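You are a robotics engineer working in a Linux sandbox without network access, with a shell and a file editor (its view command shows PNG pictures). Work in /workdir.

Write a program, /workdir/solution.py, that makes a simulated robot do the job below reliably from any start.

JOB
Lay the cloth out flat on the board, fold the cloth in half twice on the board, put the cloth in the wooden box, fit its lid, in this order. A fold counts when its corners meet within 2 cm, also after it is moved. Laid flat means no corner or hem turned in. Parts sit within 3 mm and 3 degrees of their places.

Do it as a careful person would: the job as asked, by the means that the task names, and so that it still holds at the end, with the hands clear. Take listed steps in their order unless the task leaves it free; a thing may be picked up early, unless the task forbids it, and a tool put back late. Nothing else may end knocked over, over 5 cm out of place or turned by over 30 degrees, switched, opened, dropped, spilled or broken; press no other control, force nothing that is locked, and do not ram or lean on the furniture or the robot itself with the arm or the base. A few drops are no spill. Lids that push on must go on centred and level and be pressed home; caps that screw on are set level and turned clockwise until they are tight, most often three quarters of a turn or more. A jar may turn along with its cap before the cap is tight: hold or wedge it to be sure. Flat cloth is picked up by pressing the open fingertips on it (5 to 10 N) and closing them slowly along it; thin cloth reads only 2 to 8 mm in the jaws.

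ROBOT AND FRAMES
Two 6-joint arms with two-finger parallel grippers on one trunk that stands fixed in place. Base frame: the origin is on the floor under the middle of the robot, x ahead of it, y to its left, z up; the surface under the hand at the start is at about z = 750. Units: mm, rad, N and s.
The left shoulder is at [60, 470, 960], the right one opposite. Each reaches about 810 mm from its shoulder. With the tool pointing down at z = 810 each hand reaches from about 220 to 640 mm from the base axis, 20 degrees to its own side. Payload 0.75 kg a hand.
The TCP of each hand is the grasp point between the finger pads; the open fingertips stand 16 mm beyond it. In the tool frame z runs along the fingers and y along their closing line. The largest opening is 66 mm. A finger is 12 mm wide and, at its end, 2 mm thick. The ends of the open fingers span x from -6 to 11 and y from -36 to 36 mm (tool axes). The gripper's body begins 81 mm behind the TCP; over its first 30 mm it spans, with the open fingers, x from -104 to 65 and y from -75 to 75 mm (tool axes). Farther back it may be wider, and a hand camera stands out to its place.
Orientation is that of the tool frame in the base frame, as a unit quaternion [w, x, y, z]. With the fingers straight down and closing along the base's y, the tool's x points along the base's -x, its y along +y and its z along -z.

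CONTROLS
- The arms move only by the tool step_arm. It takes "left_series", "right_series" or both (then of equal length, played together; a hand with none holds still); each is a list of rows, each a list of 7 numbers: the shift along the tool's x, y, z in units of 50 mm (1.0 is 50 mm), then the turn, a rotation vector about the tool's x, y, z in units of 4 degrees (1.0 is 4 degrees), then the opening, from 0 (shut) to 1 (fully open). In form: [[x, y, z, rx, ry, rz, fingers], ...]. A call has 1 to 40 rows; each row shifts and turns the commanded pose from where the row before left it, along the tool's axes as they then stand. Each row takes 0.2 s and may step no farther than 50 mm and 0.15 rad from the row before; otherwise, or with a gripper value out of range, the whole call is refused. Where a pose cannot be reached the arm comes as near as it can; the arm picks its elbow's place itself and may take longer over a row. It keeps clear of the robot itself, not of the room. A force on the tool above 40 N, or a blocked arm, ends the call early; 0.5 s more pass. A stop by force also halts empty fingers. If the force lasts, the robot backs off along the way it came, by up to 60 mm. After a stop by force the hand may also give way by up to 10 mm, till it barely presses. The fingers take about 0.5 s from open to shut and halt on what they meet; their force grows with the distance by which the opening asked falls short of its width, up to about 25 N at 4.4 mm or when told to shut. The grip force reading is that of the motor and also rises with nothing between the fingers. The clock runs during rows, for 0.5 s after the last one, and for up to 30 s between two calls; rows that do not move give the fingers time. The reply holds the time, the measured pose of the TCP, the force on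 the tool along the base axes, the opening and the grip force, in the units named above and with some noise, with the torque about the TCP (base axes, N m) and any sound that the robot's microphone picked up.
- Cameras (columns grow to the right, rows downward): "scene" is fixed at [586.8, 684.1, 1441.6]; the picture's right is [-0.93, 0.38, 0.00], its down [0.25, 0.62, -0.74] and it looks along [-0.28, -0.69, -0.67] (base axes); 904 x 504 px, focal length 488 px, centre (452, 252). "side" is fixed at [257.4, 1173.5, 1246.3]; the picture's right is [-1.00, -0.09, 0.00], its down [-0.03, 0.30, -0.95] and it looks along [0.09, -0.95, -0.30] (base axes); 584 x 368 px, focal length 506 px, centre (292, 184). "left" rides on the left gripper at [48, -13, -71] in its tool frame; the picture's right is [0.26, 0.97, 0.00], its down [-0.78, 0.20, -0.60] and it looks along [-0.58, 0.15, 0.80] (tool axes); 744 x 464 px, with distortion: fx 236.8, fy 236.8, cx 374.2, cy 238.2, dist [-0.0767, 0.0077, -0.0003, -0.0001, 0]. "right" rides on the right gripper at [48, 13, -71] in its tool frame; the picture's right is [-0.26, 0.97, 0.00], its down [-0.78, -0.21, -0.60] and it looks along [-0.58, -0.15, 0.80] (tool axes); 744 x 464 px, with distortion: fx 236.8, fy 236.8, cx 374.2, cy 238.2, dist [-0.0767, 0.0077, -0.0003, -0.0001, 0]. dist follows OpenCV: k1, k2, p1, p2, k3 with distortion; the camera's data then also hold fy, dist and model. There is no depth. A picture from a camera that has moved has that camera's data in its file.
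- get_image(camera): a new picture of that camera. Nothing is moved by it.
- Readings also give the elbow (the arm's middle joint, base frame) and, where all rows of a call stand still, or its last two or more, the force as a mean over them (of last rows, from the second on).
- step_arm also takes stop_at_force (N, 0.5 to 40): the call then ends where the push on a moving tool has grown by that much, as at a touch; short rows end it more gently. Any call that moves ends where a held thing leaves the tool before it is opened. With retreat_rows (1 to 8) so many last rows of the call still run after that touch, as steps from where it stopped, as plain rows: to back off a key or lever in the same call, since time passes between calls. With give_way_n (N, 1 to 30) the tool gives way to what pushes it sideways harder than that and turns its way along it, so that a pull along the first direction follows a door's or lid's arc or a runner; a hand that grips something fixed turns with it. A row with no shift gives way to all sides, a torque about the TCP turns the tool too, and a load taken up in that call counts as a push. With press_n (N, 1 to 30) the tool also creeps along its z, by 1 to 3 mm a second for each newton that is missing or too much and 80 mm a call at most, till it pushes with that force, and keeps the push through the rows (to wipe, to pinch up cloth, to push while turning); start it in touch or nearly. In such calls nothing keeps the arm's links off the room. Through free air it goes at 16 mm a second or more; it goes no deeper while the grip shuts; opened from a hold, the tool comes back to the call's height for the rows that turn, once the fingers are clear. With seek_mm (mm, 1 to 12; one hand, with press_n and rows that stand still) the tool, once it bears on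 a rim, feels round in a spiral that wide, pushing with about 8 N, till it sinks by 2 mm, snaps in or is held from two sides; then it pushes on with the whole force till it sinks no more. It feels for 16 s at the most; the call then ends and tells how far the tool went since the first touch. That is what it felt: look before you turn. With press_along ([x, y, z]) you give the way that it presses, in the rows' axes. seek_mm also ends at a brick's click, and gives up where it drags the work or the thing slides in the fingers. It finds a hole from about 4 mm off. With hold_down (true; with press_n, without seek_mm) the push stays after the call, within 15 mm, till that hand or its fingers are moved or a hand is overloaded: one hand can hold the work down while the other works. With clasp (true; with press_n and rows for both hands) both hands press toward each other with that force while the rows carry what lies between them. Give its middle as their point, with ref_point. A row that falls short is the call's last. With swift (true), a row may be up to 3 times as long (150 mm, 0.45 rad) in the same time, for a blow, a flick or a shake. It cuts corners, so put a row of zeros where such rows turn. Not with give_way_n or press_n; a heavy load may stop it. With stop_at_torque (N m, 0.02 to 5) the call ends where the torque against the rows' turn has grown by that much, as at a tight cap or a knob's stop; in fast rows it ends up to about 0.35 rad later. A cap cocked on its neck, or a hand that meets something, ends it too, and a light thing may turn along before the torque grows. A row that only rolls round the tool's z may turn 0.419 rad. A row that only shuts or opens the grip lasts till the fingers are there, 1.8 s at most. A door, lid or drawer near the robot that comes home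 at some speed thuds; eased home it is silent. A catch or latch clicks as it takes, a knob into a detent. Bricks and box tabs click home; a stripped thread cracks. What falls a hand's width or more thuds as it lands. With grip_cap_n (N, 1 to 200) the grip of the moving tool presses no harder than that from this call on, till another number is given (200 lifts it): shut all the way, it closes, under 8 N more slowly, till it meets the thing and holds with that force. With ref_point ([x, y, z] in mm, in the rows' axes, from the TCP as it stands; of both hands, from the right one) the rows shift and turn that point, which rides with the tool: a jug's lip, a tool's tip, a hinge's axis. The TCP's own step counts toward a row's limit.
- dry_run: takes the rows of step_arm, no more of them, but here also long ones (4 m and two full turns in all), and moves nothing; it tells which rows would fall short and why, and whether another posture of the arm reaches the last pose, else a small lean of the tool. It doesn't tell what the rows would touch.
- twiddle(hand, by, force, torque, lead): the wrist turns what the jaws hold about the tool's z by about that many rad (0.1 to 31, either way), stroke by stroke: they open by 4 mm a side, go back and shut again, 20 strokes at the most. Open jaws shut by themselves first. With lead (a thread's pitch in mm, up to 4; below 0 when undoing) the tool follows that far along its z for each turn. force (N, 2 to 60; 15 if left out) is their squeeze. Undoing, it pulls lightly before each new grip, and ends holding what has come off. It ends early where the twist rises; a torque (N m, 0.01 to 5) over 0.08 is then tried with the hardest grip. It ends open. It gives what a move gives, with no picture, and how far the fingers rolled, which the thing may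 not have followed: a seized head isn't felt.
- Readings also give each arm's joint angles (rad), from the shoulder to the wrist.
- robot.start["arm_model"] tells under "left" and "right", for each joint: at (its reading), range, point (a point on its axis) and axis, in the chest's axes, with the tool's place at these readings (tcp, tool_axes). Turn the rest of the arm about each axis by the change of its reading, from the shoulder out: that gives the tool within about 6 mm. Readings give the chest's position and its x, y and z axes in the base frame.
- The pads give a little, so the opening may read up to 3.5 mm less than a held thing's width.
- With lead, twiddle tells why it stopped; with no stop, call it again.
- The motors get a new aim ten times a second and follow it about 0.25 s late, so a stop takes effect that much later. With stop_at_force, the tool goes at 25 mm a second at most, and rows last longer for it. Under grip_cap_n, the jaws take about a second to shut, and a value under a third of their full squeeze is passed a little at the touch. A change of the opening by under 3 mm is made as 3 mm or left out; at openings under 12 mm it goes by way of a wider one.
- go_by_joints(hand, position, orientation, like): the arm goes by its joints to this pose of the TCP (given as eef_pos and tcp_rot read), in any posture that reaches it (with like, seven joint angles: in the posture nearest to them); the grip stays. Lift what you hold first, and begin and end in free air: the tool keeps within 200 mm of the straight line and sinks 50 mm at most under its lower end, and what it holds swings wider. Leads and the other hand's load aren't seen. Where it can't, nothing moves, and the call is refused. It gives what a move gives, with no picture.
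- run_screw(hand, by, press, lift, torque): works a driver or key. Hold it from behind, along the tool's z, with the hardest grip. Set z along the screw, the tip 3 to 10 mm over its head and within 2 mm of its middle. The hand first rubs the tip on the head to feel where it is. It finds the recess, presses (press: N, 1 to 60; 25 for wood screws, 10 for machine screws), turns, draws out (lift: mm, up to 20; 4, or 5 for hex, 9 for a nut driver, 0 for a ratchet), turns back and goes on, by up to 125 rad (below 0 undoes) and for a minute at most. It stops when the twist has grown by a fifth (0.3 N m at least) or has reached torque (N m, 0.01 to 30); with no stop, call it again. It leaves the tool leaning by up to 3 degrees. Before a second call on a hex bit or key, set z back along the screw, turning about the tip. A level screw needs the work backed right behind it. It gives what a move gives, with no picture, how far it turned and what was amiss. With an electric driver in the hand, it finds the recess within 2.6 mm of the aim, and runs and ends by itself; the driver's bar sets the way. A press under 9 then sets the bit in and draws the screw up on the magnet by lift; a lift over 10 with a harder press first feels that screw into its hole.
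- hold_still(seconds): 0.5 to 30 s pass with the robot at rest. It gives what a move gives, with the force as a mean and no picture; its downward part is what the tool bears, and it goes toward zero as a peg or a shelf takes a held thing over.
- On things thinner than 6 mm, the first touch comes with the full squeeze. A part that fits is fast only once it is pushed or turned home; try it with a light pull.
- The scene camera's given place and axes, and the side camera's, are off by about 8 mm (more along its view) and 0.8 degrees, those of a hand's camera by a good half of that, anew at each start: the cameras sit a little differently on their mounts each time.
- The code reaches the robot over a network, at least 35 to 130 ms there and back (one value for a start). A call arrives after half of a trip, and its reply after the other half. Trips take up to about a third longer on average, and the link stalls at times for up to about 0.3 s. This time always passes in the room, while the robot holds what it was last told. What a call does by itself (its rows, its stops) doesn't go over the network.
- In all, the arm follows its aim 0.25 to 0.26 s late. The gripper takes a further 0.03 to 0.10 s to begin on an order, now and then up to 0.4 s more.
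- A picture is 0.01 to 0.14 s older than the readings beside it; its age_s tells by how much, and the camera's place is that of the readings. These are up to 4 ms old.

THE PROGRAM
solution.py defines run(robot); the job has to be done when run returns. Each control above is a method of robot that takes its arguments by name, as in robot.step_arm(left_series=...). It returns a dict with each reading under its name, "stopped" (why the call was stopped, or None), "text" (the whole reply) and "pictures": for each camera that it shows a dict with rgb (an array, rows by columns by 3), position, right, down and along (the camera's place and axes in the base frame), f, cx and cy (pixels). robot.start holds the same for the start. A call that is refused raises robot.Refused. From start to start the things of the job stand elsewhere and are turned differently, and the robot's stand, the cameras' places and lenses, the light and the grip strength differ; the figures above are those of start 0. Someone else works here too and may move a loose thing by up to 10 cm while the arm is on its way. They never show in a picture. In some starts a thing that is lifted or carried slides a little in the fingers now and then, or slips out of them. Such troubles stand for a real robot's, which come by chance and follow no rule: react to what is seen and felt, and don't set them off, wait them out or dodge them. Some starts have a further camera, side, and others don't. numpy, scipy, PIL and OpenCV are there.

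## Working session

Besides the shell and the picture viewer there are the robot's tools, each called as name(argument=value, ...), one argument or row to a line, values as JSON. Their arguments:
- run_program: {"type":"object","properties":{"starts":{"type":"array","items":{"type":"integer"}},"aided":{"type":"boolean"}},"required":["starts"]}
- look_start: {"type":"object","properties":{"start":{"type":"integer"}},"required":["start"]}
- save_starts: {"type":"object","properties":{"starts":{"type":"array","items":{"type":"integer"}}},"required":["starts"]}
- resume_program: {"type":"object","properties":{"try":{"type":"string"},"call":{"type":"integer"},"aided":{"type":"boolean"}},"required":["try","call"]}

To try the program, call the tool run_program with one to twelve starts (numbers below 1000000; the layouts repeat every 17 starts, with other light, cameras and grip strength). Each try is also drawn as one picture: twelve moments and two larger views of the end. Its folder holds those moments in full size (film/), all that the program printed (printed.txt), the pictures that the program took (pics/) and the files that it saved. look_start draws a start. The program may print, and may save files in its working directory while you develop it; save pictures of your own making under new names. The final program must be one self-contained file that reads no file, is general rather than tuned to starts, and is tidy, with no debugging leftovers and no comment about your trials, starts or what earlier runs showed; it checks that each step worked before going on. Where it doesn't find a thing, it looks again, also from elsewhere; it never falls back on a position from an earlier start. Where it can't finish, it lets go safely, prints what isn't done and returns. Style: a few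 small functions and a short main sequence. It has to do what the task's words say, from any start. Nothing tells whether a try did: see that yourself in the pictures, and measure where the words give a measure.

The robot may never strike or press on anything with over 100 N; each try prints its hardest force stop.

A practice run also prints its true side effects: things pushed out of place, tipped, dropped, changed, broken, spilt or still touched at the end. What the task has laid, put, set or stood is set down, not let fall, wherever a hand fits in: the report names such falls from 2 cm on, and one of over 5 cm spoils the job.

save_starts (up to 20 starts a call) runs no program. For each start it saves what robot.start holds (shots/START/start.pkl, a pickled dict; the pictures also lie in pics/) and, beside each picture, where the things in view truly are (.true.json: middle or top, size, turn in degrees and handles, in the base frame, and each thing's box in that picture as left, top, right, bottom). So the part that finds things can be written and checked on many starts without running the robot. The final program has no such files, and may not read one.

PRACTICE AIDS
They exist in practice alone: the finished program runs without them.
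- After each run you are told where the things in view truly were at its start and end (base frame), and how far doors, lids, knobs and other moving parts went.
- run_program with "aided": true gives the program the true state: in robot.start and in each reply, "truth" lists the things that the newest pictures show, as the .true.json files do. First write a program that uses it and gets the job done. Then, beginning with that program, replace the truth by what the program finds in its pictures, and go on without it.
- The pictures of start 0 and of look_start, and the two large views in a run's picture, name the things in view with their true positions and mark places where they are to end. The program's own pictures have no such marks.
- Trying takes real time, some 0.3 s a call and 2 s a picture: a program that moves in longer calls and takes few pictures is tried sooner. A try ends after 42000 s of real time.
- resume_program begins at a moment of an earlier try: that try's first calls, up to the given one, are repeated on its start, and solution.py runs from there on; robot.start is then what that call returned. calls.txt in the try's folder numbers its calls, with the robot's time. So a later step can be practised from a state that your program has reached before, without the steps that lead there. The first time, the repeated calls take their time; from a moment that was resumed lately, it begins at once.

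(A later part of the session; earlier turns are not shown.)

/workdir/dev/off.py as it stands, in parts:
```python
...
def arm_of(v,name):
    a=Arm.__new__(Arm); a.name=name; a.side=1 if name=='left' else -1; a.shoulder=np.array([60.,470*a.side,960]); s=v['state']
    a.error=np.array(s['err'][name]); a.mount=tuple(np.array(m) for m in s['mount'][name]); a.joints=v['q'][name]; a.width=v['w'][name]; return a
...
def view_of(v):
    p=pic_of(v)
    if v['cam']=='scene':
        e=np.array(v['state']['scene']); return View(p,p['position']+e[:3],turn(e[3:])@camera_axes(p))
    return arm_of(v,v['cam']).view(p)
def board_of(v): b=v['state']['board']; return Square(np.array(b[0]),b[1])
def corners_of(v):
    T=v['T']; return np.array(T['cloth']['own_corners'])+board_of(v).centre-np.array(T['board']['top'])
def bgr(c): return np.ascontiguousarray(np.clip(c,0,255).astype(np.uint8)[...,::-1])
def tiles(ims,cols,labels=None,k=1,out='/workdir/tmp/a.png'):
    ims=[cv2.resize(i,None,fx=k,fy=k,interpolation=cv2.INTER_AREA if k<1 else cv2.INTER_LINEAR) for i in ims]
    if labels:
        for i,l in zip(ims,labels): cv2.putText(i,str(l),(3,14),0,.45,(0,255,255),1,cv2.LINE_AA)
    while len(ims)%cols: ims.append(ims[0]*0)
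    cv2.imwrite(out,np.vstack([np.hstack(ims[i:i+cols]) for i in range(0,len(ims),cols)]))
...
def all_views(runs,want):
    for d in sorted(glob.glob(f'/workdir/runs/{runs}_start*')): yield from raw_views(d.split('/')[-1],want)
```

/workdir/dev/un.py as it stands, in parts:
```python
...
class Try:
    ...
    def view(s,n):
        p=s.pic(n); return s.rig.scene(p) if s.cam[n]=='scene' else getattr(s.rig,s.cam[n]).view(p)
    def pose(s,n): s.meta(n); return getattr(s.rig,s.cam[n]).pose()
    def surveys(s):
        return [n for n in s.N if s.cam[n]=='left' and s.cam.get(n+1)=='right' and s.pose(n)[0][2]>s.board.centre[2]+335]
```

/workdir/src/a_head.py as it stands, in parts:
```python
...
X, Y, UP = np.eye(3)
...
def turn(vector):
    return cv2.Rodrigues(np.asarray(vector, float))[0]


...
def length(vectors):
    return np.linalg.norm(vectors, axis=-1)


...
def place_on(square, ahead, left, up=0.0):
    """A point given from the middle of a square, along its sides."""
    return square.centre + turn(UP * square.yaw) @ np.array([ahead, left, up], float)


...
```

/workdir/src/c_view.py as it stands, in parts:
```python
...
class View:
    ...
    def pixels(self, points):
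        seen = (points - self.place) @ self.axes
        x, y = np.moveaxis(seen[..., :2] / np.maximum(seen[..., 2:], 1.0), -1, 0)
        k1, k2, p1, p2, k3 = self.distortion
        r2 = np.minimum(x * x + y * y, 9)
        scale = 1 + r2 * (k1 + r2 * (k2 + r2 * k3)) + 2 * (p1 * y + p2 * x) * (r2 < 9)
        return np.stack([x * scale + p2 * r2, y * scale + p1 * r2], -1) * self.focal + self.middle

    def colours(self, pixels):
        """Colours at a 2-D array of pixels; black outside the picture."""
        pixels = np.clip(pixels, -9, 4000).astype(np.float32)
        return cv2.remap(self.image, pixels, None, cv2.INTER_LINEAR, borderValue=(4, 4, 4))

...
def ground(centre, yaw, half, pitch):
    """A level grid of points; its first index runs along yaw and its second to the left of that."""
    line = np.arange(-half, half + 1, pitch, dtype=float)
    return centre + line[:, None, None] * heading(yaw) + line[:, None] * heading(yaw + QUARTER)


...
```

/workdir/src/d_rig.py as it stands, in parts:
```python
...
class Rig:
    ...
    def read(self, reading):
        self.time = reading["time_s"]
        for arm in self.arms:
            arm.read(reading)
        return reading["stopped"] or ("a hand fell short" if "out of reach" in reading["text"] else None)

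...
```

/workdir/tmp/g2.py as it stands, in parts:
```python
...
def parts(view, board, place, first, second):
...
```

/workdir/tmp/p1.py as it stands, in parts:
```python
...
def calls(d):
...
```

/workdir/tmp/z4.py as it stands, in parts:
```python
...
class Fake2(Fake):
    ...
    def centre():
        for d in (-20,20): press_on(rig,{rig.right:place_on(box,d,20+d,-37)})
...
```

```bash
cd /workdir && cat > tmp/g3.py <<'E'
__name__='x'; exec(open('/workdir/tmp/g2.py').read())
for r in ('118','122'):
  for v in all_views(r,lambda v:re.search('(close_ups|check_fold|corner_gap)/(<listcomp>/)?look',v['where'])):
    V=view_of(v); B=board_of(v); a=arm_of(v,v['cam']); t,R=a.pose(); p=t+R[:,2]*(B.centre[2]-t[2])/R[2,2]; way,ac,_=turn(UP*B.yaw).T
    c=corners_of(v); c=c[length(c-p)<100]
    print(f"{v['d'][9:]}{v['cam'][0]}{len(c)} {length(c-c[:,None]).max():.0f}:",*np.round(parts(V,B,p,way,ac*a.side)).astype(int),end=' | ')
E
sed -i '1i import re' tmp/g3.py; python tmp/g3.py; cat > tmp/u4.py <<'E'
"""u4.py dir [a:b] [px]: survey tiles of an un-aided try with their call numbers/time"""
exec(open('/workdir/dev/un.py').read())
T=Try(sys.argv[1]); S=T.surveys(); G=[l.split() for l in open(T.d+'/calls.txt') if 'get_image' in l]; G=dict(zip(T.N[::-1],G[::-1]))
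ims=[];L=[];px=int(sys.argv[3]) if len(sys.argv)>3 else 150
for n in S[slice(*[int(x) if x else None for x in (sys.argv[2] if len(sys.argv)>2 else ':').split(':')])]:
    v=T.view(n); im=bgr(v.colours(v.pixels(ground(place_on(T.board,0,40),0,260,1.5)))); ims.append(cv2.resize(im[::-1,::-1],(px,px),interpolation=cv2.INTER_AREA)); L.append(f'{G[n][0]} {float(G[n][1]):.0f}s')
tiles(ims,1500//px,L)
E
python tmp/u4.py 123_start84 : 136
```

```text
48l2 3: 3 -6 8 | 48r2 5: 4 2 7 | 48l2 17: -6 -5 3 | 48r2 14: 1 -10 15 | 48l4 15: -5 -1 8 | 48r4 23: -13 -10 19 | 48l2 12: -3 1 24 | 48r2 12: -4 -4 4 | 49l2 5: -9 1 8 | 49r2 5: -5 -5 2 | 49l4 17: 0 3 6 | 49r4 15: -13 -10 23 | 50l2 5: 1 -7 3 | 50r2 9: -6 3 5 | 50l4 19: 2 -4 10 | 50r4 20: -13 -6 17 | 50l2 9: 1 -6 7 | 50r2 11: -7 -4 4 | 51l2 24: 6 -16 21 | 51r2 14: -9 5 16 | 52l2 18: -21 -18 23 | 52r2 4: 0 4 7 | 52l2 5: -1 -5 3 | 52r2 4: -6 3 5 | 52l4 9: -4 -5 6 | 52r4 19: -15 -1 22 | 53l2 3: -1 -5 3 | 53r2 16: -5 4 8 | 53l4 20: -4 -4 5 | 53l2 8: 1 -6 5 | 53r2 10: -8 5 11 | 53l4 13: -6 -3 5 | 53r4 16: -15 -11 19 | 54l2 10: 5 -11 14 | 54r2 5: 3 3 8 | 54l2 16: -3 -7 5 | 54r2 13: -5 6 5 | 56l2 11: -9 2 12 | 56r2 7: -1 -12 15 | 56l4 16: 2 -1 16 | 56r4 22: -8 -5 19 | 57l2 3: -4 0 5 | 57r2 5: -2 -7 7 | 57l4 11: 5 -9 11 | 57r4 22: -5 8 20 | 57l2 15: 6 -14 22 | 57r2 9: 1 10 21 | 58l2 8: 0 -4 3 | 58r2 7: -8 1 10 | 58l2 18: 4 3 9 | 58r2 22: 1 1 40 | 59l2 6: 0 -6 3 | 59r2 48: -8 -10 13 | 59l4 47: -11 -11 18 | 59l2 6: 2 -8 5 | 59r2 9: 0 1 3 | 59l4 11: -1 -7 5 | 59r4 16: -10 -6 13 | 60l2 6: 7 0 11 | 60r2 5: 4 -4 4 | 60l4 11: 4 -12 20 | 60l2 9: 5 -8 5 | 60r2 4: 4 5 8 | 60l4 23: 3 5 14 | 60l2 10: -2 -4 12 | 60r2 10: -8 1 8 | 60l4 20: 4 -13 19 | 62l2 5: 0 -5 3 | 62r2 16: -5 4 7 | 62l4 13: -5 -4 10 | 63l2 15: 6 -15 18 | 63r2 15: -2 -22 25 | 63l2 13: 1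 -15 18 | 63r2 10: 0 5 5 | 65l2 5: 6 -8 10 | 65r2 4: -2 6 7 | 65l4 12: -4 -9 7 | 67l2 7: -4 2 8 | 67r2 27: -4 -4 3 | 67l4 31: 2 -5 8 | 67l2 5: -2 -1 5 | 67r2 13: -8 -1 4 | 67l4 11: 6 -6 13 | 68l2 6: 4 5 6 | 68r2 4: 5 -6 8 | 68l4 10: -4 3 6 | 68l2 9: 3 -6 4 | 68r2 4: 1 4 7 | 68l4 11: -1 -7 5 | 69l2 9: 6 3 9 | 69r2 5: 1 -7 8 | 69l4 11: -4 -5 8 | 70l2 4: 2 -6 4 | 70r2 7: 4 2 9 | 70l4 11: -3 -10 10 | 71l2 3: 3 -5 8 | 71r2 6: 2 1 7 | 71l4 14: -4 -10 9 | 73l2 9: 2 3 12 | 73r2 8: 3 -6 7 | 73l4 14: -4 -17 20 | 
```

View /workdir/tmp/a.png

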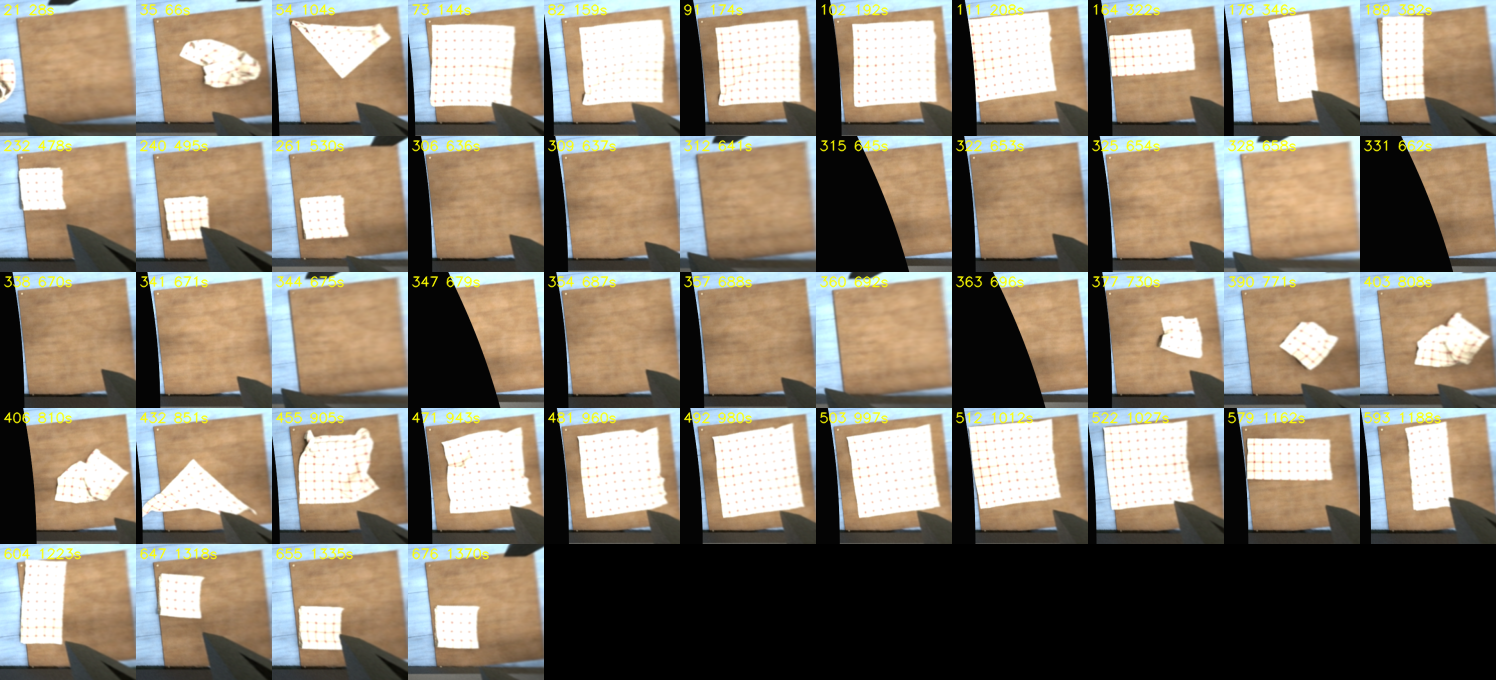

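```bash
cd /workdir && wc -l src/*.py && cat src/i_main.py && cat fin.py
```

```text
   98 src/a_head.py
  130 src/b_arm.py
  144 src/c_view.py
  168 src/d_rig.py
  137 src/e_sight.py
  478 src/f_cloth.py
  211 src/g_fold.py
  164 src/h_box.py
  107 src/i_main.py
 1637 total
# ---------------------------------------------------------------- checking the folds

def corner_gap(view, board, place, first, second):
    """How far apart the corners lie that face these two ways. The red checks tell where the top layer ends."""
    def overlap(way):
        ways = np.array([heading(bearing(way) + off * DEG) for off in range(-20, 21)])
        wave = max(red @ np.exp(2j * np.pi * cells @ ways.T / CHECK), key=abs)
        return way * (wrap(np.angle(wave) * CHECK / (2 * np.pi) + MARGIN + 6, CHECK) - 6)

    cloth = Cloth([view], place, board, 100)
    outer, inner = cloth.corner(first, second), ndimage.binary_erosion(cloth.mask, iterations=3)
    cells, colours = cloth.points[inner] - outer, view.colours(view.pixels(cloth.points))[inner]
    weights, red = np.exp(-(length(cells + (first + second) * 40) / 30) ** 2), np.log(colours[:, 0] / colours[:, 1])
    red = weights * (red - np.average(red, weights=weights))
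    near = cloth.cells[length(cloth.cells - outer) < 45]
    corners = np.array([outer + overlap(first) + overlap(second),
                        *(near[(near @ mix(first, second, share)).argmax()] for share in (.27, .73))])
    return length(corners - corners[:, None]).max()


def check_fold(rig, cloth, depth, width, views=(), limit=21):
    """Check the size of the folded cloth, and that its far corners meet in these views of the left and right ones."""
    (way, across), excess = cloth.axes(), cloth.sides() - (width, depth, width, depth)
    gaps = [np.median([corner_gap(view, rig.board, place, way, across * side) for view in of_corner])
            for of_corner, place, side in zip(views, cloth.outer_corners()[::3], (1, -1))]
    SAY('check', depth, width, excess.round(), 'gap', np.round(gaps), rig.robot.offsets())
    if max(gaps, default=0) > limit or excess.max() > 13 or excess.min() < -20:
        raise Trouble("the corners of the fold do not meet")


def close_ups(rig, cloth, arms):
    """Views of the far left corner of the cloth and, with both hands, of its far right one too."""
    rig.park([arm for arm in rig.arms if arm not in arms])
    rig.move({arm: [rig.rise(arm), arm.step_to(place, pointing(-arm.side * QUARTER), 1.0, 200), Step(), Step()]
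              for arm, place in zip(arms, cloth.outer_corners()[::3])})
    return [[rig.look(arm)] for arm in arms]


# ---------------------------------------------------------------- the job

def fold_twice(rig, cloth):
    """Fold the flat cloth to a strip, and the strip to a square. Gives where that then lies."""
    first_fold(rig, cloth)
    strip = find_cloth(rig, work_place(rig))
    check_fold(rig, strip, CLOTH / 2, CLOTH, close_ups(rig, strip, rig.arms))
    strip = find_cloth(rig, turn_strip(rig, strip))
    check_fold(rig, strip, CLOTH, CLOTH / 2)
    second_fold(rig, strip)
    square = attempt(rig, draw_in, find_cloth(rig, strip.frame()[0] + X * 30))
    check_fold(rig, square, CLOTH / 2, CLOTH / 2, close_ups(rig, square, [rig.left]))
    return square.frame()[0]


def put_in_box(rig, place, limit):
    """Carry the folded cloth into the box, where its corners must meet within limit. Gives the box and the lid."""
    box, lid = find_box_and_lid(rig)
    pick_up(rig, find_cloth(rig, place))
    box = stow(rig, box)
    square, views = settle(rig, box)
    check_fold(rig, square, CLOTH / 2, CLOTH / 2, [views], limit)
    return box, lid


def pack_cloth(rig):
    """Spread and fold the cloth and put it in the box, anew if a fold is not true. Gives the box and the lid."""
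    place = place_on(rig.board, 0, 300)
    for limit in np.linspace(17, 20, 9):
        with recovering(rig):
            return put_in_box(rig, fold_twice(rig, spread(rig, place)), limit)
        if rig.robot.t > P['until']: raise SystemError
        if rig.time > PATIENCE_S:
            break
        with recovering(rig):
            unfold(rig)
        place = work_place(rig)
    raise Trouble("the cloth is not folded and in the box, and the lid is not on")


def close_box(rig, box, lid):
    """Measure the box and the lid anew, and put the lid on."""
    for _ in range(4):
        with recovering(rig):
            box, lid = find_box_and_lid(rig, (box, lid))
            if min(place_on(box, -BOX / 2, side * BOX / 2)[0] for side in (1, -1)) < PLATE_FRONT - 6:
                print("the box lies partly under the robot's base plate, where the lid cannot go")
                break
            return put_lid_on(rig, box, lid)
    raise Trouble("the lid is not on")


def find_board(rig):
    for _ in range(2):
        with recovering(rig):
            return calibrate(rig, spot_board(rig))
    raise Trouble("the cloth, the box and the lid are left as they were")


def run(robot):
    rig = Rig(robot)
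    try:
        find_board(rig)
        box, lid = pack_cloth(rig)
        close_box(rig, box, lid)
    except Trouble as trouble:
        print("The job is not done:", trouble)
    with recovering(rig):
        rig.park(rig.arms)
#!/usr/bin/env python3
"""build the final solution.py from src (dev lines stripped)"""
import glob,re,os,py_compile
os.chdir('/workdir')
s=''.join(open(f).read() for f in sorted(glob.glob('src/*.py')))
s=''.join(l for l in s.splitlines(True) if not re.search(r'SAY\(|SystemError|rig\.robot\.(both|say|inspect|t|corners|nearest|in_hand|offsets)\b',l))
open('solution.py','w').write(s); py_compile.compile('solution.py',doraise=True); print(len(s.splitlines()),'lines'); os.system('date')
```

```bash
cd /workdir && cat src/f_cloth.py
```

```text
# ---------------------------------------------------------------- handling the cloth

def work_place(rig, ahead=32, aside=28):
    """A place at most so far from the middle of the board, drawn toward where both hands reach best."""
    toward = (np.array([420.0, 0, 0]) - rig.board.centre) @ turn(UP * rig.board.yaw)
    return place_on(rig.board, np.clip(toward[0], -ahead, ahead), np.clip(toward[1], -aside, aside))


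def open_place(rig):
    """A place for the open cloth where the hands have room on both sides of it."""
    return np.array([400.0, max(rig.board.centre[1] + 65, 0), rig.board.centre[2]])


def handy_place(rig, limit=np.inf):
    """The place where both hands reach all of the open cloth, but at most so far left of the board's middle."""
    return np.array([400.0, min(rig.board.centre[1] + limit, -10), rig.board.centre[2]])


def apart(holds):
    """Whether two hands at these poses keep off each other."""
    (first, first_rot, _), (second, second_rot, _) = holds.values()
    way = heading(bearing(second - first))
    body = np.vstack([Arm.BODY, [(side * 45, 0, -HAND) for side in (1, -1)]])
    return (body @ first_rot.T @ way).max() - (body @ second_rot.T @ way).min() + 20 < length(second - first)


def within_reach(hold):
    if not hold:
        raise Trouble("a hand does not reach the place that it needs")
    return hold


def slope(board, hold):
    """The tilt that a hold needs where only one of its fingers comes down on the board."""
    span = hold.opening * 66
    first, second = off_centre(board, hold.tip + np.outer((-.5, .5), hold.rot[:, 1] * span)) > BOARD / 2
    return (int(second) - int(first)) * BOARD_HEIGHT / span


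def pinch(rig, holds, force=7, slides=None):
    """Press the open fingertips down and close them slowly on the cloth. Gives where they were pressed."""
    holds = {arm: within_reach(hold) for arm, hold in holds.items()}
    rig.park([arm for arm in rig.arms if arm not in holds and not arm.holding])
    rig.move({arm: [arm.step_to(hold.tip + UP * 110, *hold[1:])] for arm, hold in holds.items()}, tries=1)
    pressed = {}
    for tilt in (0, 1.5 * DEG, -1.5 * DEG):
        rig.move({arm: [Step(hold.tip + UP * up, hold.rot @ turn(X * (tilt or slope(rig.board, hold))))
                        for up in (50, 20, 7)] for arm, hold in holds.items()}, 130)
        rig.press(holds, force, [1.0] * 8)
        pressed.update({arm: Step(arm.goal.tip, hold.rot) for arm, hold in holds.items()})
        widest = max(hold.opening for hold in holds.values())
        stopped = rig.press(holds, force, [*np.arange(widest - .06, .17, -.06), 0.0, 0.0], slides, grip_cap_n=22)
        for squeeze in (23, 24):
            if stopped or min(arm.squeeze for arm in holds) < 12:
                stopped = rig.press(holds, min(force, 8), [0.0] * 3, grip_cap_n=squeeze)
        holds = {arm: Step(*hold[:2], min(hold.opening + .12, 1)) for arm, hold in holds.items()
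                 if not arm.holding or arm.width > 24}
        if not holds:
            return pressed
        rig.move({arm: [arm.step_to(arm.goal.tip + UP * 30, hold.rot, min(arm.width / 50, 1)),
                        Step(opening=hold.opening)] for arm, hold in holds.items()})
    raise Trouble("the fingers did not catch the cloth")


def unpinch(rig, holds, slides=None):
    """Open the fingers while they press down, which draws the pinched ridge flat."""
    rig.press(holds, 3, [0.0] * 6 + [*np.linspace(.2, .6, 7)], slides)


def let_go(rig):
    """Lower what hangs in the hands to the board, and open them."""
    loaded = {arm: arm.goal for arm in rig.arms if arm.holding}
    if any(step.tip[2] > rig.board.centre[2] + 65 for step in loaded.values()):
        middle = np.mean([step.tip for step in loaded.values()], 0)
        ends = {arm: Step(work_place(rig) + np.clip(step.tip - middle, -140, 140) * (X + Y), step.rot)
                for arm, step in loaded.items()}
        with suppress(Trouble):
            rig.park([arm for arm in rig.arms if arm not in loaded])
            rig.carry({arm: rig.rise(arm) for arm in loaded}, shifted(ends, UP * 150), shifted(ends, UP * 20))
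    rig.grip(rig.arms, 1.0)


@contextmanager
def recovering(rig):
    """Report trouble, let go safely and carry on."""
    try:
        yield
    except (Trouble, ValueError, rig.robot.Refused) as trouble:
        SAY('TROUBLE', [arm.width for arm in rig.arms])
        print(trouble)
        with suppress(Trouble, rig.robot.Refused):
            let_go(rig)


def press_on(rig, places, opening=1.0):
    """Press the fingertips of each hand on the cloth at its place."""
    holds = {arm: within_reach(arm.level_step(place, -arm.side * QUARTER, opening, 50, 30))
             for arm, place in places.items()}
    rig.carry({arm: rig.rise(arm) for arm in holds}, *(shifted(holds, UP * up) for up in (80, 25, 10)),
              opening=opening)
    rig.press(holds, 5, [opening] * 8)


def drag(rig, shifts):
    """Slide the hands that press on the cloth."""
    goals = {arm: arm.goal.tip + shift for arm, shift in shifts.items()}
    for _ in range(4):
        rests = {arm: (goal - arm.goal.tip) * (X + Y) for arm, goal in goals.items()}
        if any(rests[arm] @ shift > 2.5 * length(shift) for arm, shift in shifts.items()):
            rows = int(max(map(length, rests.values())) / 10) + 3
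            rig.press({arm: Step(*arm.goal[:2], arm.opening) for arm in shifts}, 5, [1.0] * rows,
                      {arm: rest / rows for arm, rest in rests.items()})


def slide_cloth(rig, cloth, goal):
    """Press on the leading part of the open cloth with both hands, and drag it to goal, square to the board."""
    start = Square(*cloth.frame()[:2])
    ahead = np.clip(4 * within(start, goal)[0], -60, 55)
    lefts = {rig.left: np.clip(BOARD / 2 - 22 - within(rig.board, start.centre)[1], 10, 105), rig.right: -115}
    end = Square(np.maximum(goal, (0, -42 - lefts[rig.left], 0)), rig.board.yaw)
    SAY('DO slide', (goal - start.centre).round(), round((start.yaw - rig.board.yaw) / DEG))
    press_on(rig, {arm: place_on(start, ahead, left) for arm, left in lefts.items()})
    drag(rig, {arm: place_on(end, ahead, left + 3 * arm.side) - place_on(start, ahead, left)
               for arm, left in lefts.items()})


def turn_cloth(rig, cloth, goal):
    """Press on the cloth with both hands, and slide it to goal with a quarter turn to the left."""
    def ends(share, up):
        lead = min(share * 2.5, 1)
        frame = Square(mix(start.centre, goal, lead), mix(start.yaw, rig.board.yaw + QUARTER, share))
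        return {arm: Step(place_on(frame, arm.side * ahead, arm.side * (108 + 10 * lead) - inward, up),
                          pointing(frame.yaw + facing, lean * DEG))
                for arm, facing, lean in zip(rig.arms, (-QUARTER, 0), (5, 20))}

    start, ahead = Square(*cloth.frame()[:2]), max(cloth.frame()[2][0] / 2 - 80, 0)
    inward = np.clip(within(rig.board, start.centre)[1] - 75, 0, 25)
    SAY('DO turn', (goal - start.centre).round(), round((start.yaw - rig.board.yaw) / DEG))
    rig.move({arm: [arm.step_to(*step[:2], 1.0)] for arm, step in ends(0, 110).items()})
    rig.carry(ends(0, 16), speed=130)
    rig.press(ends(0, 0), 6, [1.0] * 10)
    rig.carry(*(ends(share, 2) for share in (.2, .4, .6, .8, 1)), speed=60, press_n=6)


def lay_down(rig, ends, way, drop):
    """Trail the hanging cloth onto the board along way, till the hands are at ends."""
    path = [shifted(ends, (UP * up - way * back) * drop) for back, up in (
        (1.2, 1.1), (1.18, 1.0), (.97, .88), (.54, .54), (.28, .18), (.17, .04), (0, 0))]
    rig.carry(path[0])
    rig.carry(*path[1:], speed=160)


# ---------------------------------------------------------------- opening the heap

def tip_hold(arm, tip):
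    """A pose with the fingers astride a narrow tip, or on a broad one to take its top layer alone; or None."""
    depth, opening = (38, .64) if tip.broad else (27, 1.0)
    place = tip.place + heading(tip.inward) * depth
    outward = bearing(place - arm.shoulder)
    facing = outward + wrap(tip.inward - outward, np.pi)
    return arm.level_step(place, facing, opening, 20) or arm.level_step(place, facing, min(opening, .8), 90)


def corner_hold(arm, corner, way):
    """A pose with both fingers on a corner, closing along the hem that runs most nearly this way; or None."""
    other, hem = sorted((heading(corner.inward + sign * QUARTER / 2) for sign in (1, -1)), key=way.dot)
    tip = corner.place + hem * 32 + other * 17
    outward = bearing(tip - arm.shoulder) / 2
    return arm.level_step(tip, outward + wrap(bearing(other) - outward, np.pi), .68, 20)


def turned_hold(arm, hold, tip, angle):
    """A level pose at tip, turned from hold by this angle as far as the wrist allows."""
    yaw = bearing(hold.rot[:, 1]) - QUARTER
    outward = bearing(tip - arm.shoulder)
    yaw = outward + np.clip(wrap(yaw - outward) + wrap(angle), -2.2, 2.2)
    return arm.level_step(tip, yaw, None, 30) or Step(tip, pointing(yaw))


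def fetch(rig, place):
    """Bring the cloth from a place on the right back to the board. Gives where it then lies."""
    holds = {rig.right: rig.right.level_step(place, bearing(place - rig.right.shoulder), .7, 40)}
    pinch(rig, holds, 8)
    rig.carry(shifted(holds, UP * 350))
    let_go(rig)
    return work_place(rig)


def is_near(places, tip):
    return length((places - tip.place)[:, :2]).min() < 65


def shake_out(rig, cloth, tips):
    """Hang the cloth by the first tip that the left hand reaches, and lay it down lengthwise. Gives where it lies."""
    hold = next(filter(None, (tip_hold(rig.left, tip) for tip in tips)), None)
    if not hold:
        return fetch(rig, cloth.cells[length(cloth.cells - work_place(rig)).argsort()[len(cloth.cells) // 10]])
    end = Step(np.array([370.0, -90.0, rig.board.centre[2] + 10]), pointing(-60 * DEG))
    pinch(rig, {rig.left: hold})
    rig.carry({rig.left: Step(hold.tip + UP * 330, hold.rot)})
    lay_down(rig, {rig.left: end}, -Y, 410)
    SAY('DO shake')
    rig.grip([rig.left], 1.0)
    return end.tip + Y * 190


def best_pair(rig, cloth, used):
    """The tips that are likeliest to be the ends of one hem, one for each hand and not both just used."""
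    def rating(pair):
        span = length(pair[0].place - pair[1].place)
        again = all(is_near(used, tip) for tip in pair)
        beyond = np.cross(pair[0].place - pair[1].place, cloth.cells - pair[1].place)[:, 2] > 0
        diagonal = cloth.share > .58 and abs(beyond.mean() - .5) < .17
        handy = np.interp(span, (140, 250, 330, 350), (0, 1, 1, .3))
        handy *= abs(pair[0].place - pair[1].place)[1] / span + 3
        return pair[0].merit * pair[1].merit * handy / (1 + 9 * again + 9 * diagonal)

    for pair in sorted(filter(rating, combinations(cloth.tips(), 2)), key=rating, reverse=True)[:8]:
        for left, right in sorted(permutations(pair), key=lambda order: order[1].place[1]):
            holds = {rig.left: tip_hold(rig.left, left), rig.right: tip_hold(rig.right, right)}
            if left.place[1] > right.place[1] - 80 and all(holds.values()) and apart(holds):
                return {rig.left: left, rig.right: right}
    return None


def draw_taut(rig, holds, span):
    """Draw the hands apart, high over the table, till the cloth holds them back. Gives its length between them."""
    for span in np.arange(min(span - 12, 260), 440, 18):
        rig.carry({arm: Step(open_place(rig) + Y * arm.side * span / 2 + UP * 330, hold.rot)
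                   for arm, hold in holds.items()})
        reached = length(rig.left.pose()[0] - rig.right.pose()[0])
        if reached < span - 12:
            break
    return reached - 13


def stretch_out(rig, cloth, pair):
    """Hang the cloth by two tips, draw it taut and lay it down. Gives where it then lies."""
    def ends(span):
        middle = open_place(rig) + way * 137 + Y * max(span / 2 - 190, 0) + UP * 8
        return {arm: turned_hold(arm, hold, middle + Y * arm.side * span / 2,
                                 bearing(-way - Y * arm.side) - pair[arm].inward) for arm, hold in holds.items()}

    holds = {arm: tip_hold(arm, tip) for arm, tip in pair.items()}
    left, right = (hold.tip for hold in holds.values())
    way = X * np.sign(np.cross(left - right, cloth.cells.mean(0) - right)[2])
    pinch(rig, holds)
    rig.carry(shifted(holds, UP * 200))
    span = draw_taut(rig, ends(CLOTH - 25), length(left - right))
    lay_down(rig, ends(span), way, np.interp(span, (300, 400), (285, 215)))
    SAY('DO stretch', int(span), [arm.width for arm in holds], int(way[0]))
    rig.grip(holds, 1.0)
    return open_place(rig)


def hem_holds(rig, corners):
    """Holds on two of these corners that end one hem, and the length that it lacks; or None."""
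    def rating(pair):
        return -sum(corner.merit + .02 * abs(np.cos(corner.inward)) for corner in pair)

    for left, right in sorted(permutations(corners, 2), key=rating):
        hem = left.place - right.place
        way, angles = hem / length(hem), wrap(np.array([right.inward, left.inward + np.pi]) - bearing(hem))
        if 265 < length(hem) < 335 and way[1] > .5 and angles.prod() < 0 and abs(abs(angles) - .8).max() < .45:
            holds = {rig.left: corner_hold(rig.left, left, -way), rig.right: corner_hold(rig.right, right, way)}
            if all(holds.values()) and apart(holds):
                return holds, CLOTH - length(hem)
    return None


def take_hem(rig, holds, lack, middle):
    """Pinch and lift both ends of a hem. Gives the poses that will hold it stretched across middle."""
    left, right = (hold.tip for hold in holds.values())
    along, across = bearing(left - right), rig.board.yaw + QUARTER
    pinch(rig, holds, slides={arm: -2 * arm.side * heading(along) for arm in holds})
    span = length(rig.left.goal.tip - rig.right.goal.tip) + lack - 6
    SAY('DO hem', [(a.width, rig.robot.nearest(a.goal.tip)[:2]) for a in holds], round(lack), round(span))
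    rig.carry(shifted(holds, UP * 200 + (work_place(rig) - mix(left, right, .5)) / 2))
    return {arm: turned_hold(arm, hold, middle + heading(across) * arm.side * span / 2, across - along)
            for arm, hold in holds.items()}


def release_hem(rig, ends):
    """Set the hands down inward, so that the corners trail outward, and draw the hem flat."""
    outward = {arm: arm.side * heading(rig.board.yaw + QUARTER) for arm in ends}
    rig.move({arm: [Step(end.tip - outward[arm] * inward + UP * up, end.rot) for inward, up in ((-2, 12), (17, 7))]
              for arm, end in ends.items()}, 40)
    unpinch(rig, ends, {arm: outward[arm] * 6.8 for arm in ends})


def lay_flat(rig, cloth, holds, lack):
    """Hang the cloth by both ends of a hem and trail it onto the board. Gives where it then lies."""
    left, right = (hold.tip for hold in holds.values())
    way = heading(rig.board.yaw) * np.sign(np.cross(left - right, cloth.cells.mean(0) - right)[2])
    ends = take_hem(rig, holds, lack, work_place(rig) - X * 6 + way * 138)
    lay_down(rig, shifted(ends, UP * 20), way, 275)
    release_hem(rig, ends)
    return work_place(rig)


# ---------------------------------------------------------------- laying the cloth flat

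class Hem:
    """A side hem, pinched up in its middle by the other hand, so that the hand on its side can reach under it."""

    def __init__(self, rig, cloth, arm):
        self.rig, self.arm, self.holder = rig, arm, rig.arms[arm is rig.left]
        self.way, self.out = cloth.axes() * [[1], [arm.side]]
        for self.nearer in range(0, 60, 10):
            middle = cloth.frame()[0] - self.way * self.nearer
            self.place = middle + self.out * cloth.at(cloth.mask, middle + np.arange(220)[:, None] * self.out).sum()
            slack = 10 if self.nearer < 40 else 20
            self.hold = self.holder.level_step(self.place - self.out * 19, bearing(self.out), .66, slack, 6)
            if self.hold:
                break
        pinch(rig, {self.holder: self.hold})

    def held(self, along, up):
        return self.holder.step_to(self.place - self.out * 22 + self.way * along + UP * up,
                                   pointing(bearing(self.out), 40 * DEG))

    def jaws(self, along, inside, up, roll, opening, slant=0):
        """The pose with the lower fingertip there. The hand is rolled and slanted ahead by so many degrees."""
        rot = sideways(self.arm, bearing(self.way) + slant * DEG * self.arm.side, 54, roll)
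        lower = self.place - self.out * inside + self.way * along + UP * up
        return self.arm.step_to(*over_finger(lower, rot, opening))

    def run_along(self, end, entry, depth, path):
        """Lift the hem, gather its far (end 1) or near (end -1) half between the fingers, and let it slide there."""
        rig, arm, holder, jaws = self.rig, self.arm, self.holder, self.jaws
        rig.move({holder: [self.held(0, 60)]})
        rig.move({arm: [jaws(entry * end, -40, up, 40 * end, .8) for up in (100, 25)]})
        rig.move({arm: [jaws(entry * end, -25, 10, 40 * end, .8), Step(),
                        jaws(entry * end, depth - 8, 8, 40 * end, .8)]}, 80)
        rig.move({holder: [self.held(0, 48), self.held(0, 36)],
                  arm: [jaws(30 * end, depth - 4, 13, 25 * end, .55, 4 * end),
                        jaws(50 * end, depth, 17, 10 * end, .2, 9 * end)]}, 40)
        for gap in (.045, .06, .08):
            rig.move({arm: [Step(opening=.2), Step(opening=gap), Step(), Step()]}, grip_cap_n=200)
            rig.robot.both(('bit', arm.width, arm.squeeze, rig.robot.in_hand(arm)), [arm])
            if arm.squeeze < 8:
                return rig.move({holder: [self.held(-end * back, 27) for back, _, _, _ in path], arm: [
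                    jaws(end * along, inside, 16, 0, gap, end * slant) for _, along, inside, slant in path]}, 60)

    def lowered(self, along=0):
        return Step(self.hold.tip + UP * 10 + self.way * along, self.hold.rot)

    def withdraw(self):
        clear = self.arm.step_to(self.arm.goal.tip + self.out * 86 + UP * 70, self.arm.goal.rot)
        self.rig.move({self.arm: [Step(opening=.5), Step(), clear]}, grip_cap_n=200)


def comb_hem(rig, cloth, arm, ends):
    """Draw these ends of a side hem through the nearly shut fingers, which opens corners that are turned in."""
    hem = Hem(rig, cloth, arm)
    SAY('DO comb', arm.name[0], ends, hem.holder.width)
    for end in ends:
        cramped = np.clip(250 - hem.jaws(0, 46, 16, 0, 0).tip[0] - 155 * end, 0, 35)
        hem.run_along(end, 10, 44, ((5, 80, 46, 14), (20, 120, 46, 20), (35 + cramped, 155 - cramped, 46, 25)))
        hem.withdraw()
    rig.move({hem.holder: [hem.lowered()]}, 100)
    unpinch(rig, {hem.holder: hem.hold})


def stretch_hem(rig, cloth, side):
    """Press on both ends of the far, left, near or right hem (side 0 to 3), and draw its pleats out."""
    corners = cloth.outer_corners()
    first, second = corners[[(0, 3), (0, 1), (1, 2), (2, 3)][side], :]
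    way, lack = heading(bearing(first - second)), CLOTH + 6 - length(first - second)
    inward = np.cross(UP, way) * np.sign(np.cross(UP, way) @ (corners.mean(0) - first))
    SAY('DO pull', side, round(lack))
    ends = {rig.left: first - way * 42, rig.right: second + way * 42}
    press_on(rig, {arm: end + inward * 24 for arm, end in ends.items()}, .1)
    drag(rig, {arm: way * arm.side * lack / 2 for arm in rig.arms})


def lies_flat(cloth, slack=0):
    """Whether the cloth is a full square with four sharp corners."""
    SAY('flat?', round(cloth.share, 2), *([cloth.sides().round(), cloth.bluntness().round()] if cloth.share > .7 else []))
    return cloth.share > .95 and cloth.sides().min() > CLOTH - 15 - slack / 2 and cloth.bluntness().max() < 9 + slack


def attempt(rig, action, cloth, *arguments):
    """Try an action on the cloth. Gives the cloth as it then lies."""
    with recovering(rig):
        action(rig, cloth, *arguments)
    cloth = find_cloth(rig, cloth.cells.mean(0))
    rig.robot.t and lies_flat(cloth)
    return cloth


def bring(rig, cloth, goal, slack):
    """Slide the cloth till it lies square to the board, within slack of goal. Gives it as it then lies."""
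    for _ in range(3):
        middle, yaw, _ = cloth.frame()
        if length(goal - middle) > slack or abs(yaw - rig.board.yaw) > slack / 2 * DEG:
            cloth = attempt(rig, slide_cloth, cloth, goal)
    return cloth


def smooth(rig, cloth):
    """Stretch the hems that are short. Gives the cloth as it then lies."""
    for side in cloth.sides().argsort():
        if cloth.sides()[side] < CLOTH - 11:
            cloth = attempt(rig, stretch_hem, cloth, side)
    return cloth


def scrape(rig, cloth):
    """Draw the left hem off the board and back, so that its edge opens what is tucked under. Gives the cloth."""
    SAY('DO scrape')
    for left, slack in ((165, 40), (25, 30)):
        cloth = bring(rig, cloth, np.r_[400, place_on(rig.board, 0, left)[1:]], slack)
    return cloth


def tidy(rig, cloth):
    """Stretch the hems, and scrape and comb those that stay short or blunt. Gives the cloth as it then lies."""
    cloth = smooth(rig, bring(rig, cloth, handy_place(rig), 60))
    if cloth.bluntness()[:2].max() > 9 or cloth.sides()[::2].max() < CLOTH - 15:
        cloth = scrape(rig, cloth)
    for arm, corners, side, goal in ((rig.right, [3, 2], 3, open_place(rig)), (rig.left, [0, 1], 1, handy_place(rig))):
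        faulty = (cloth.bluntness()[corners] > 9) | (cloth.sides()[side] < CLOTH - 18)
        if faulty.any() and cloth.share > .7:
            cloth = attempt(rig, comb_hem, bring(rig, cloth, goal, 22), arm, np.array([1, -1])[faulty])
            cloth = attempt(rig, stretch_hem, cloth, side)
    return smooth(rig, cloth) if cloth.sides().min() > CLOTH - 45 else cloth


def flatten(rig, cloth):
    """Tidy the nearly open cloth, with a quarter turn between rounds. Gives it, and whether it lies flat."""
    for slack in (0, 3, 6, 7):
        if slack:
            cloth = attempt(rig, turn_cloth, bring(rig, cloth, handy_place(rig, 65), 35), handy_place(rig, 65))
        if not lies_flat(cloth):
            cloth = tidy(rig, cloth)
        if lies_flat(cloth, slack):
            cloth = smooth(rig, bring(rig, cloth, work_place(rig, 25, 25), 16))
            if lies_flat(cloth, slack + 2) and off_centre(rig.board, cloth.cells).max() < BOARD / 2 - 3:
                return cloth, True
        if cloth.share < .8:
            break
    return cloth, False


def spread(rig, place):
    """Shake, stretch and tidy the cloth till it lies flat on the board."""
    used, shares, hem = np.zeros((1, 3)), [], None
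    for _ in range(18):
        if rig.robot.t > P['until']: raise SystemError
        with recovering(rig):
            cloth = find_cloth(rig, place)
            place, shares = cloth.cells.mean(0), [*shares, cloth.share]
            enough = NEARLY_OPEN - .11 * (sum(share > .6 for share in shares) > 2)
            if cloth.share > enough:
                cloth, flat = flatten(rig, cloth)
                if flat:
                    return cloth
            stuck = len(shares) > 4 and max(shares[-3:]) < min(max(shares[:-3]) + .05, enough)
            unchanged = hem and len(shares) > 1 and abs(shares[-1] - shares[-2]) < .03
            hem, pair = not unchanged and hem_holds(rig, cloth.square_corners()), best_pair(rig, cloth, used)
            if stuck or np.ptp(cloth.cells, axis=0).max() < 240 or not (hem or pair):
                tips = sorted(cloth.tips(), key=lambda tip: is_near(used, tip) - 2 * tip.merit)
                place, shares = shake_out(rig, cloth, [tip._replace(broad=False) for tip in tips]), []
            else:
                place = lay_flat(rig, cloth, *hem) if hem else stretch_out(rig, cloth, pair)
        used = np.array([arm.goal.tip for arm in rig.arms])
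    raise Trouble("the cloth does not come to lie flat")


def unfold(rig):
    """Hang a folded cloth by the corner of its top layer, so that the folds fall open."""
    cloth = find_cloth(rig, work_place(rig))
    SAY('DO unfold', round(cloth.share, 2))
    if cloth.share < .6:
        shake_out(rig, cloth, [Corner(cloth.outer_corners()[0], cloth.frame()[1] - 135 * DEG, 1)])
```

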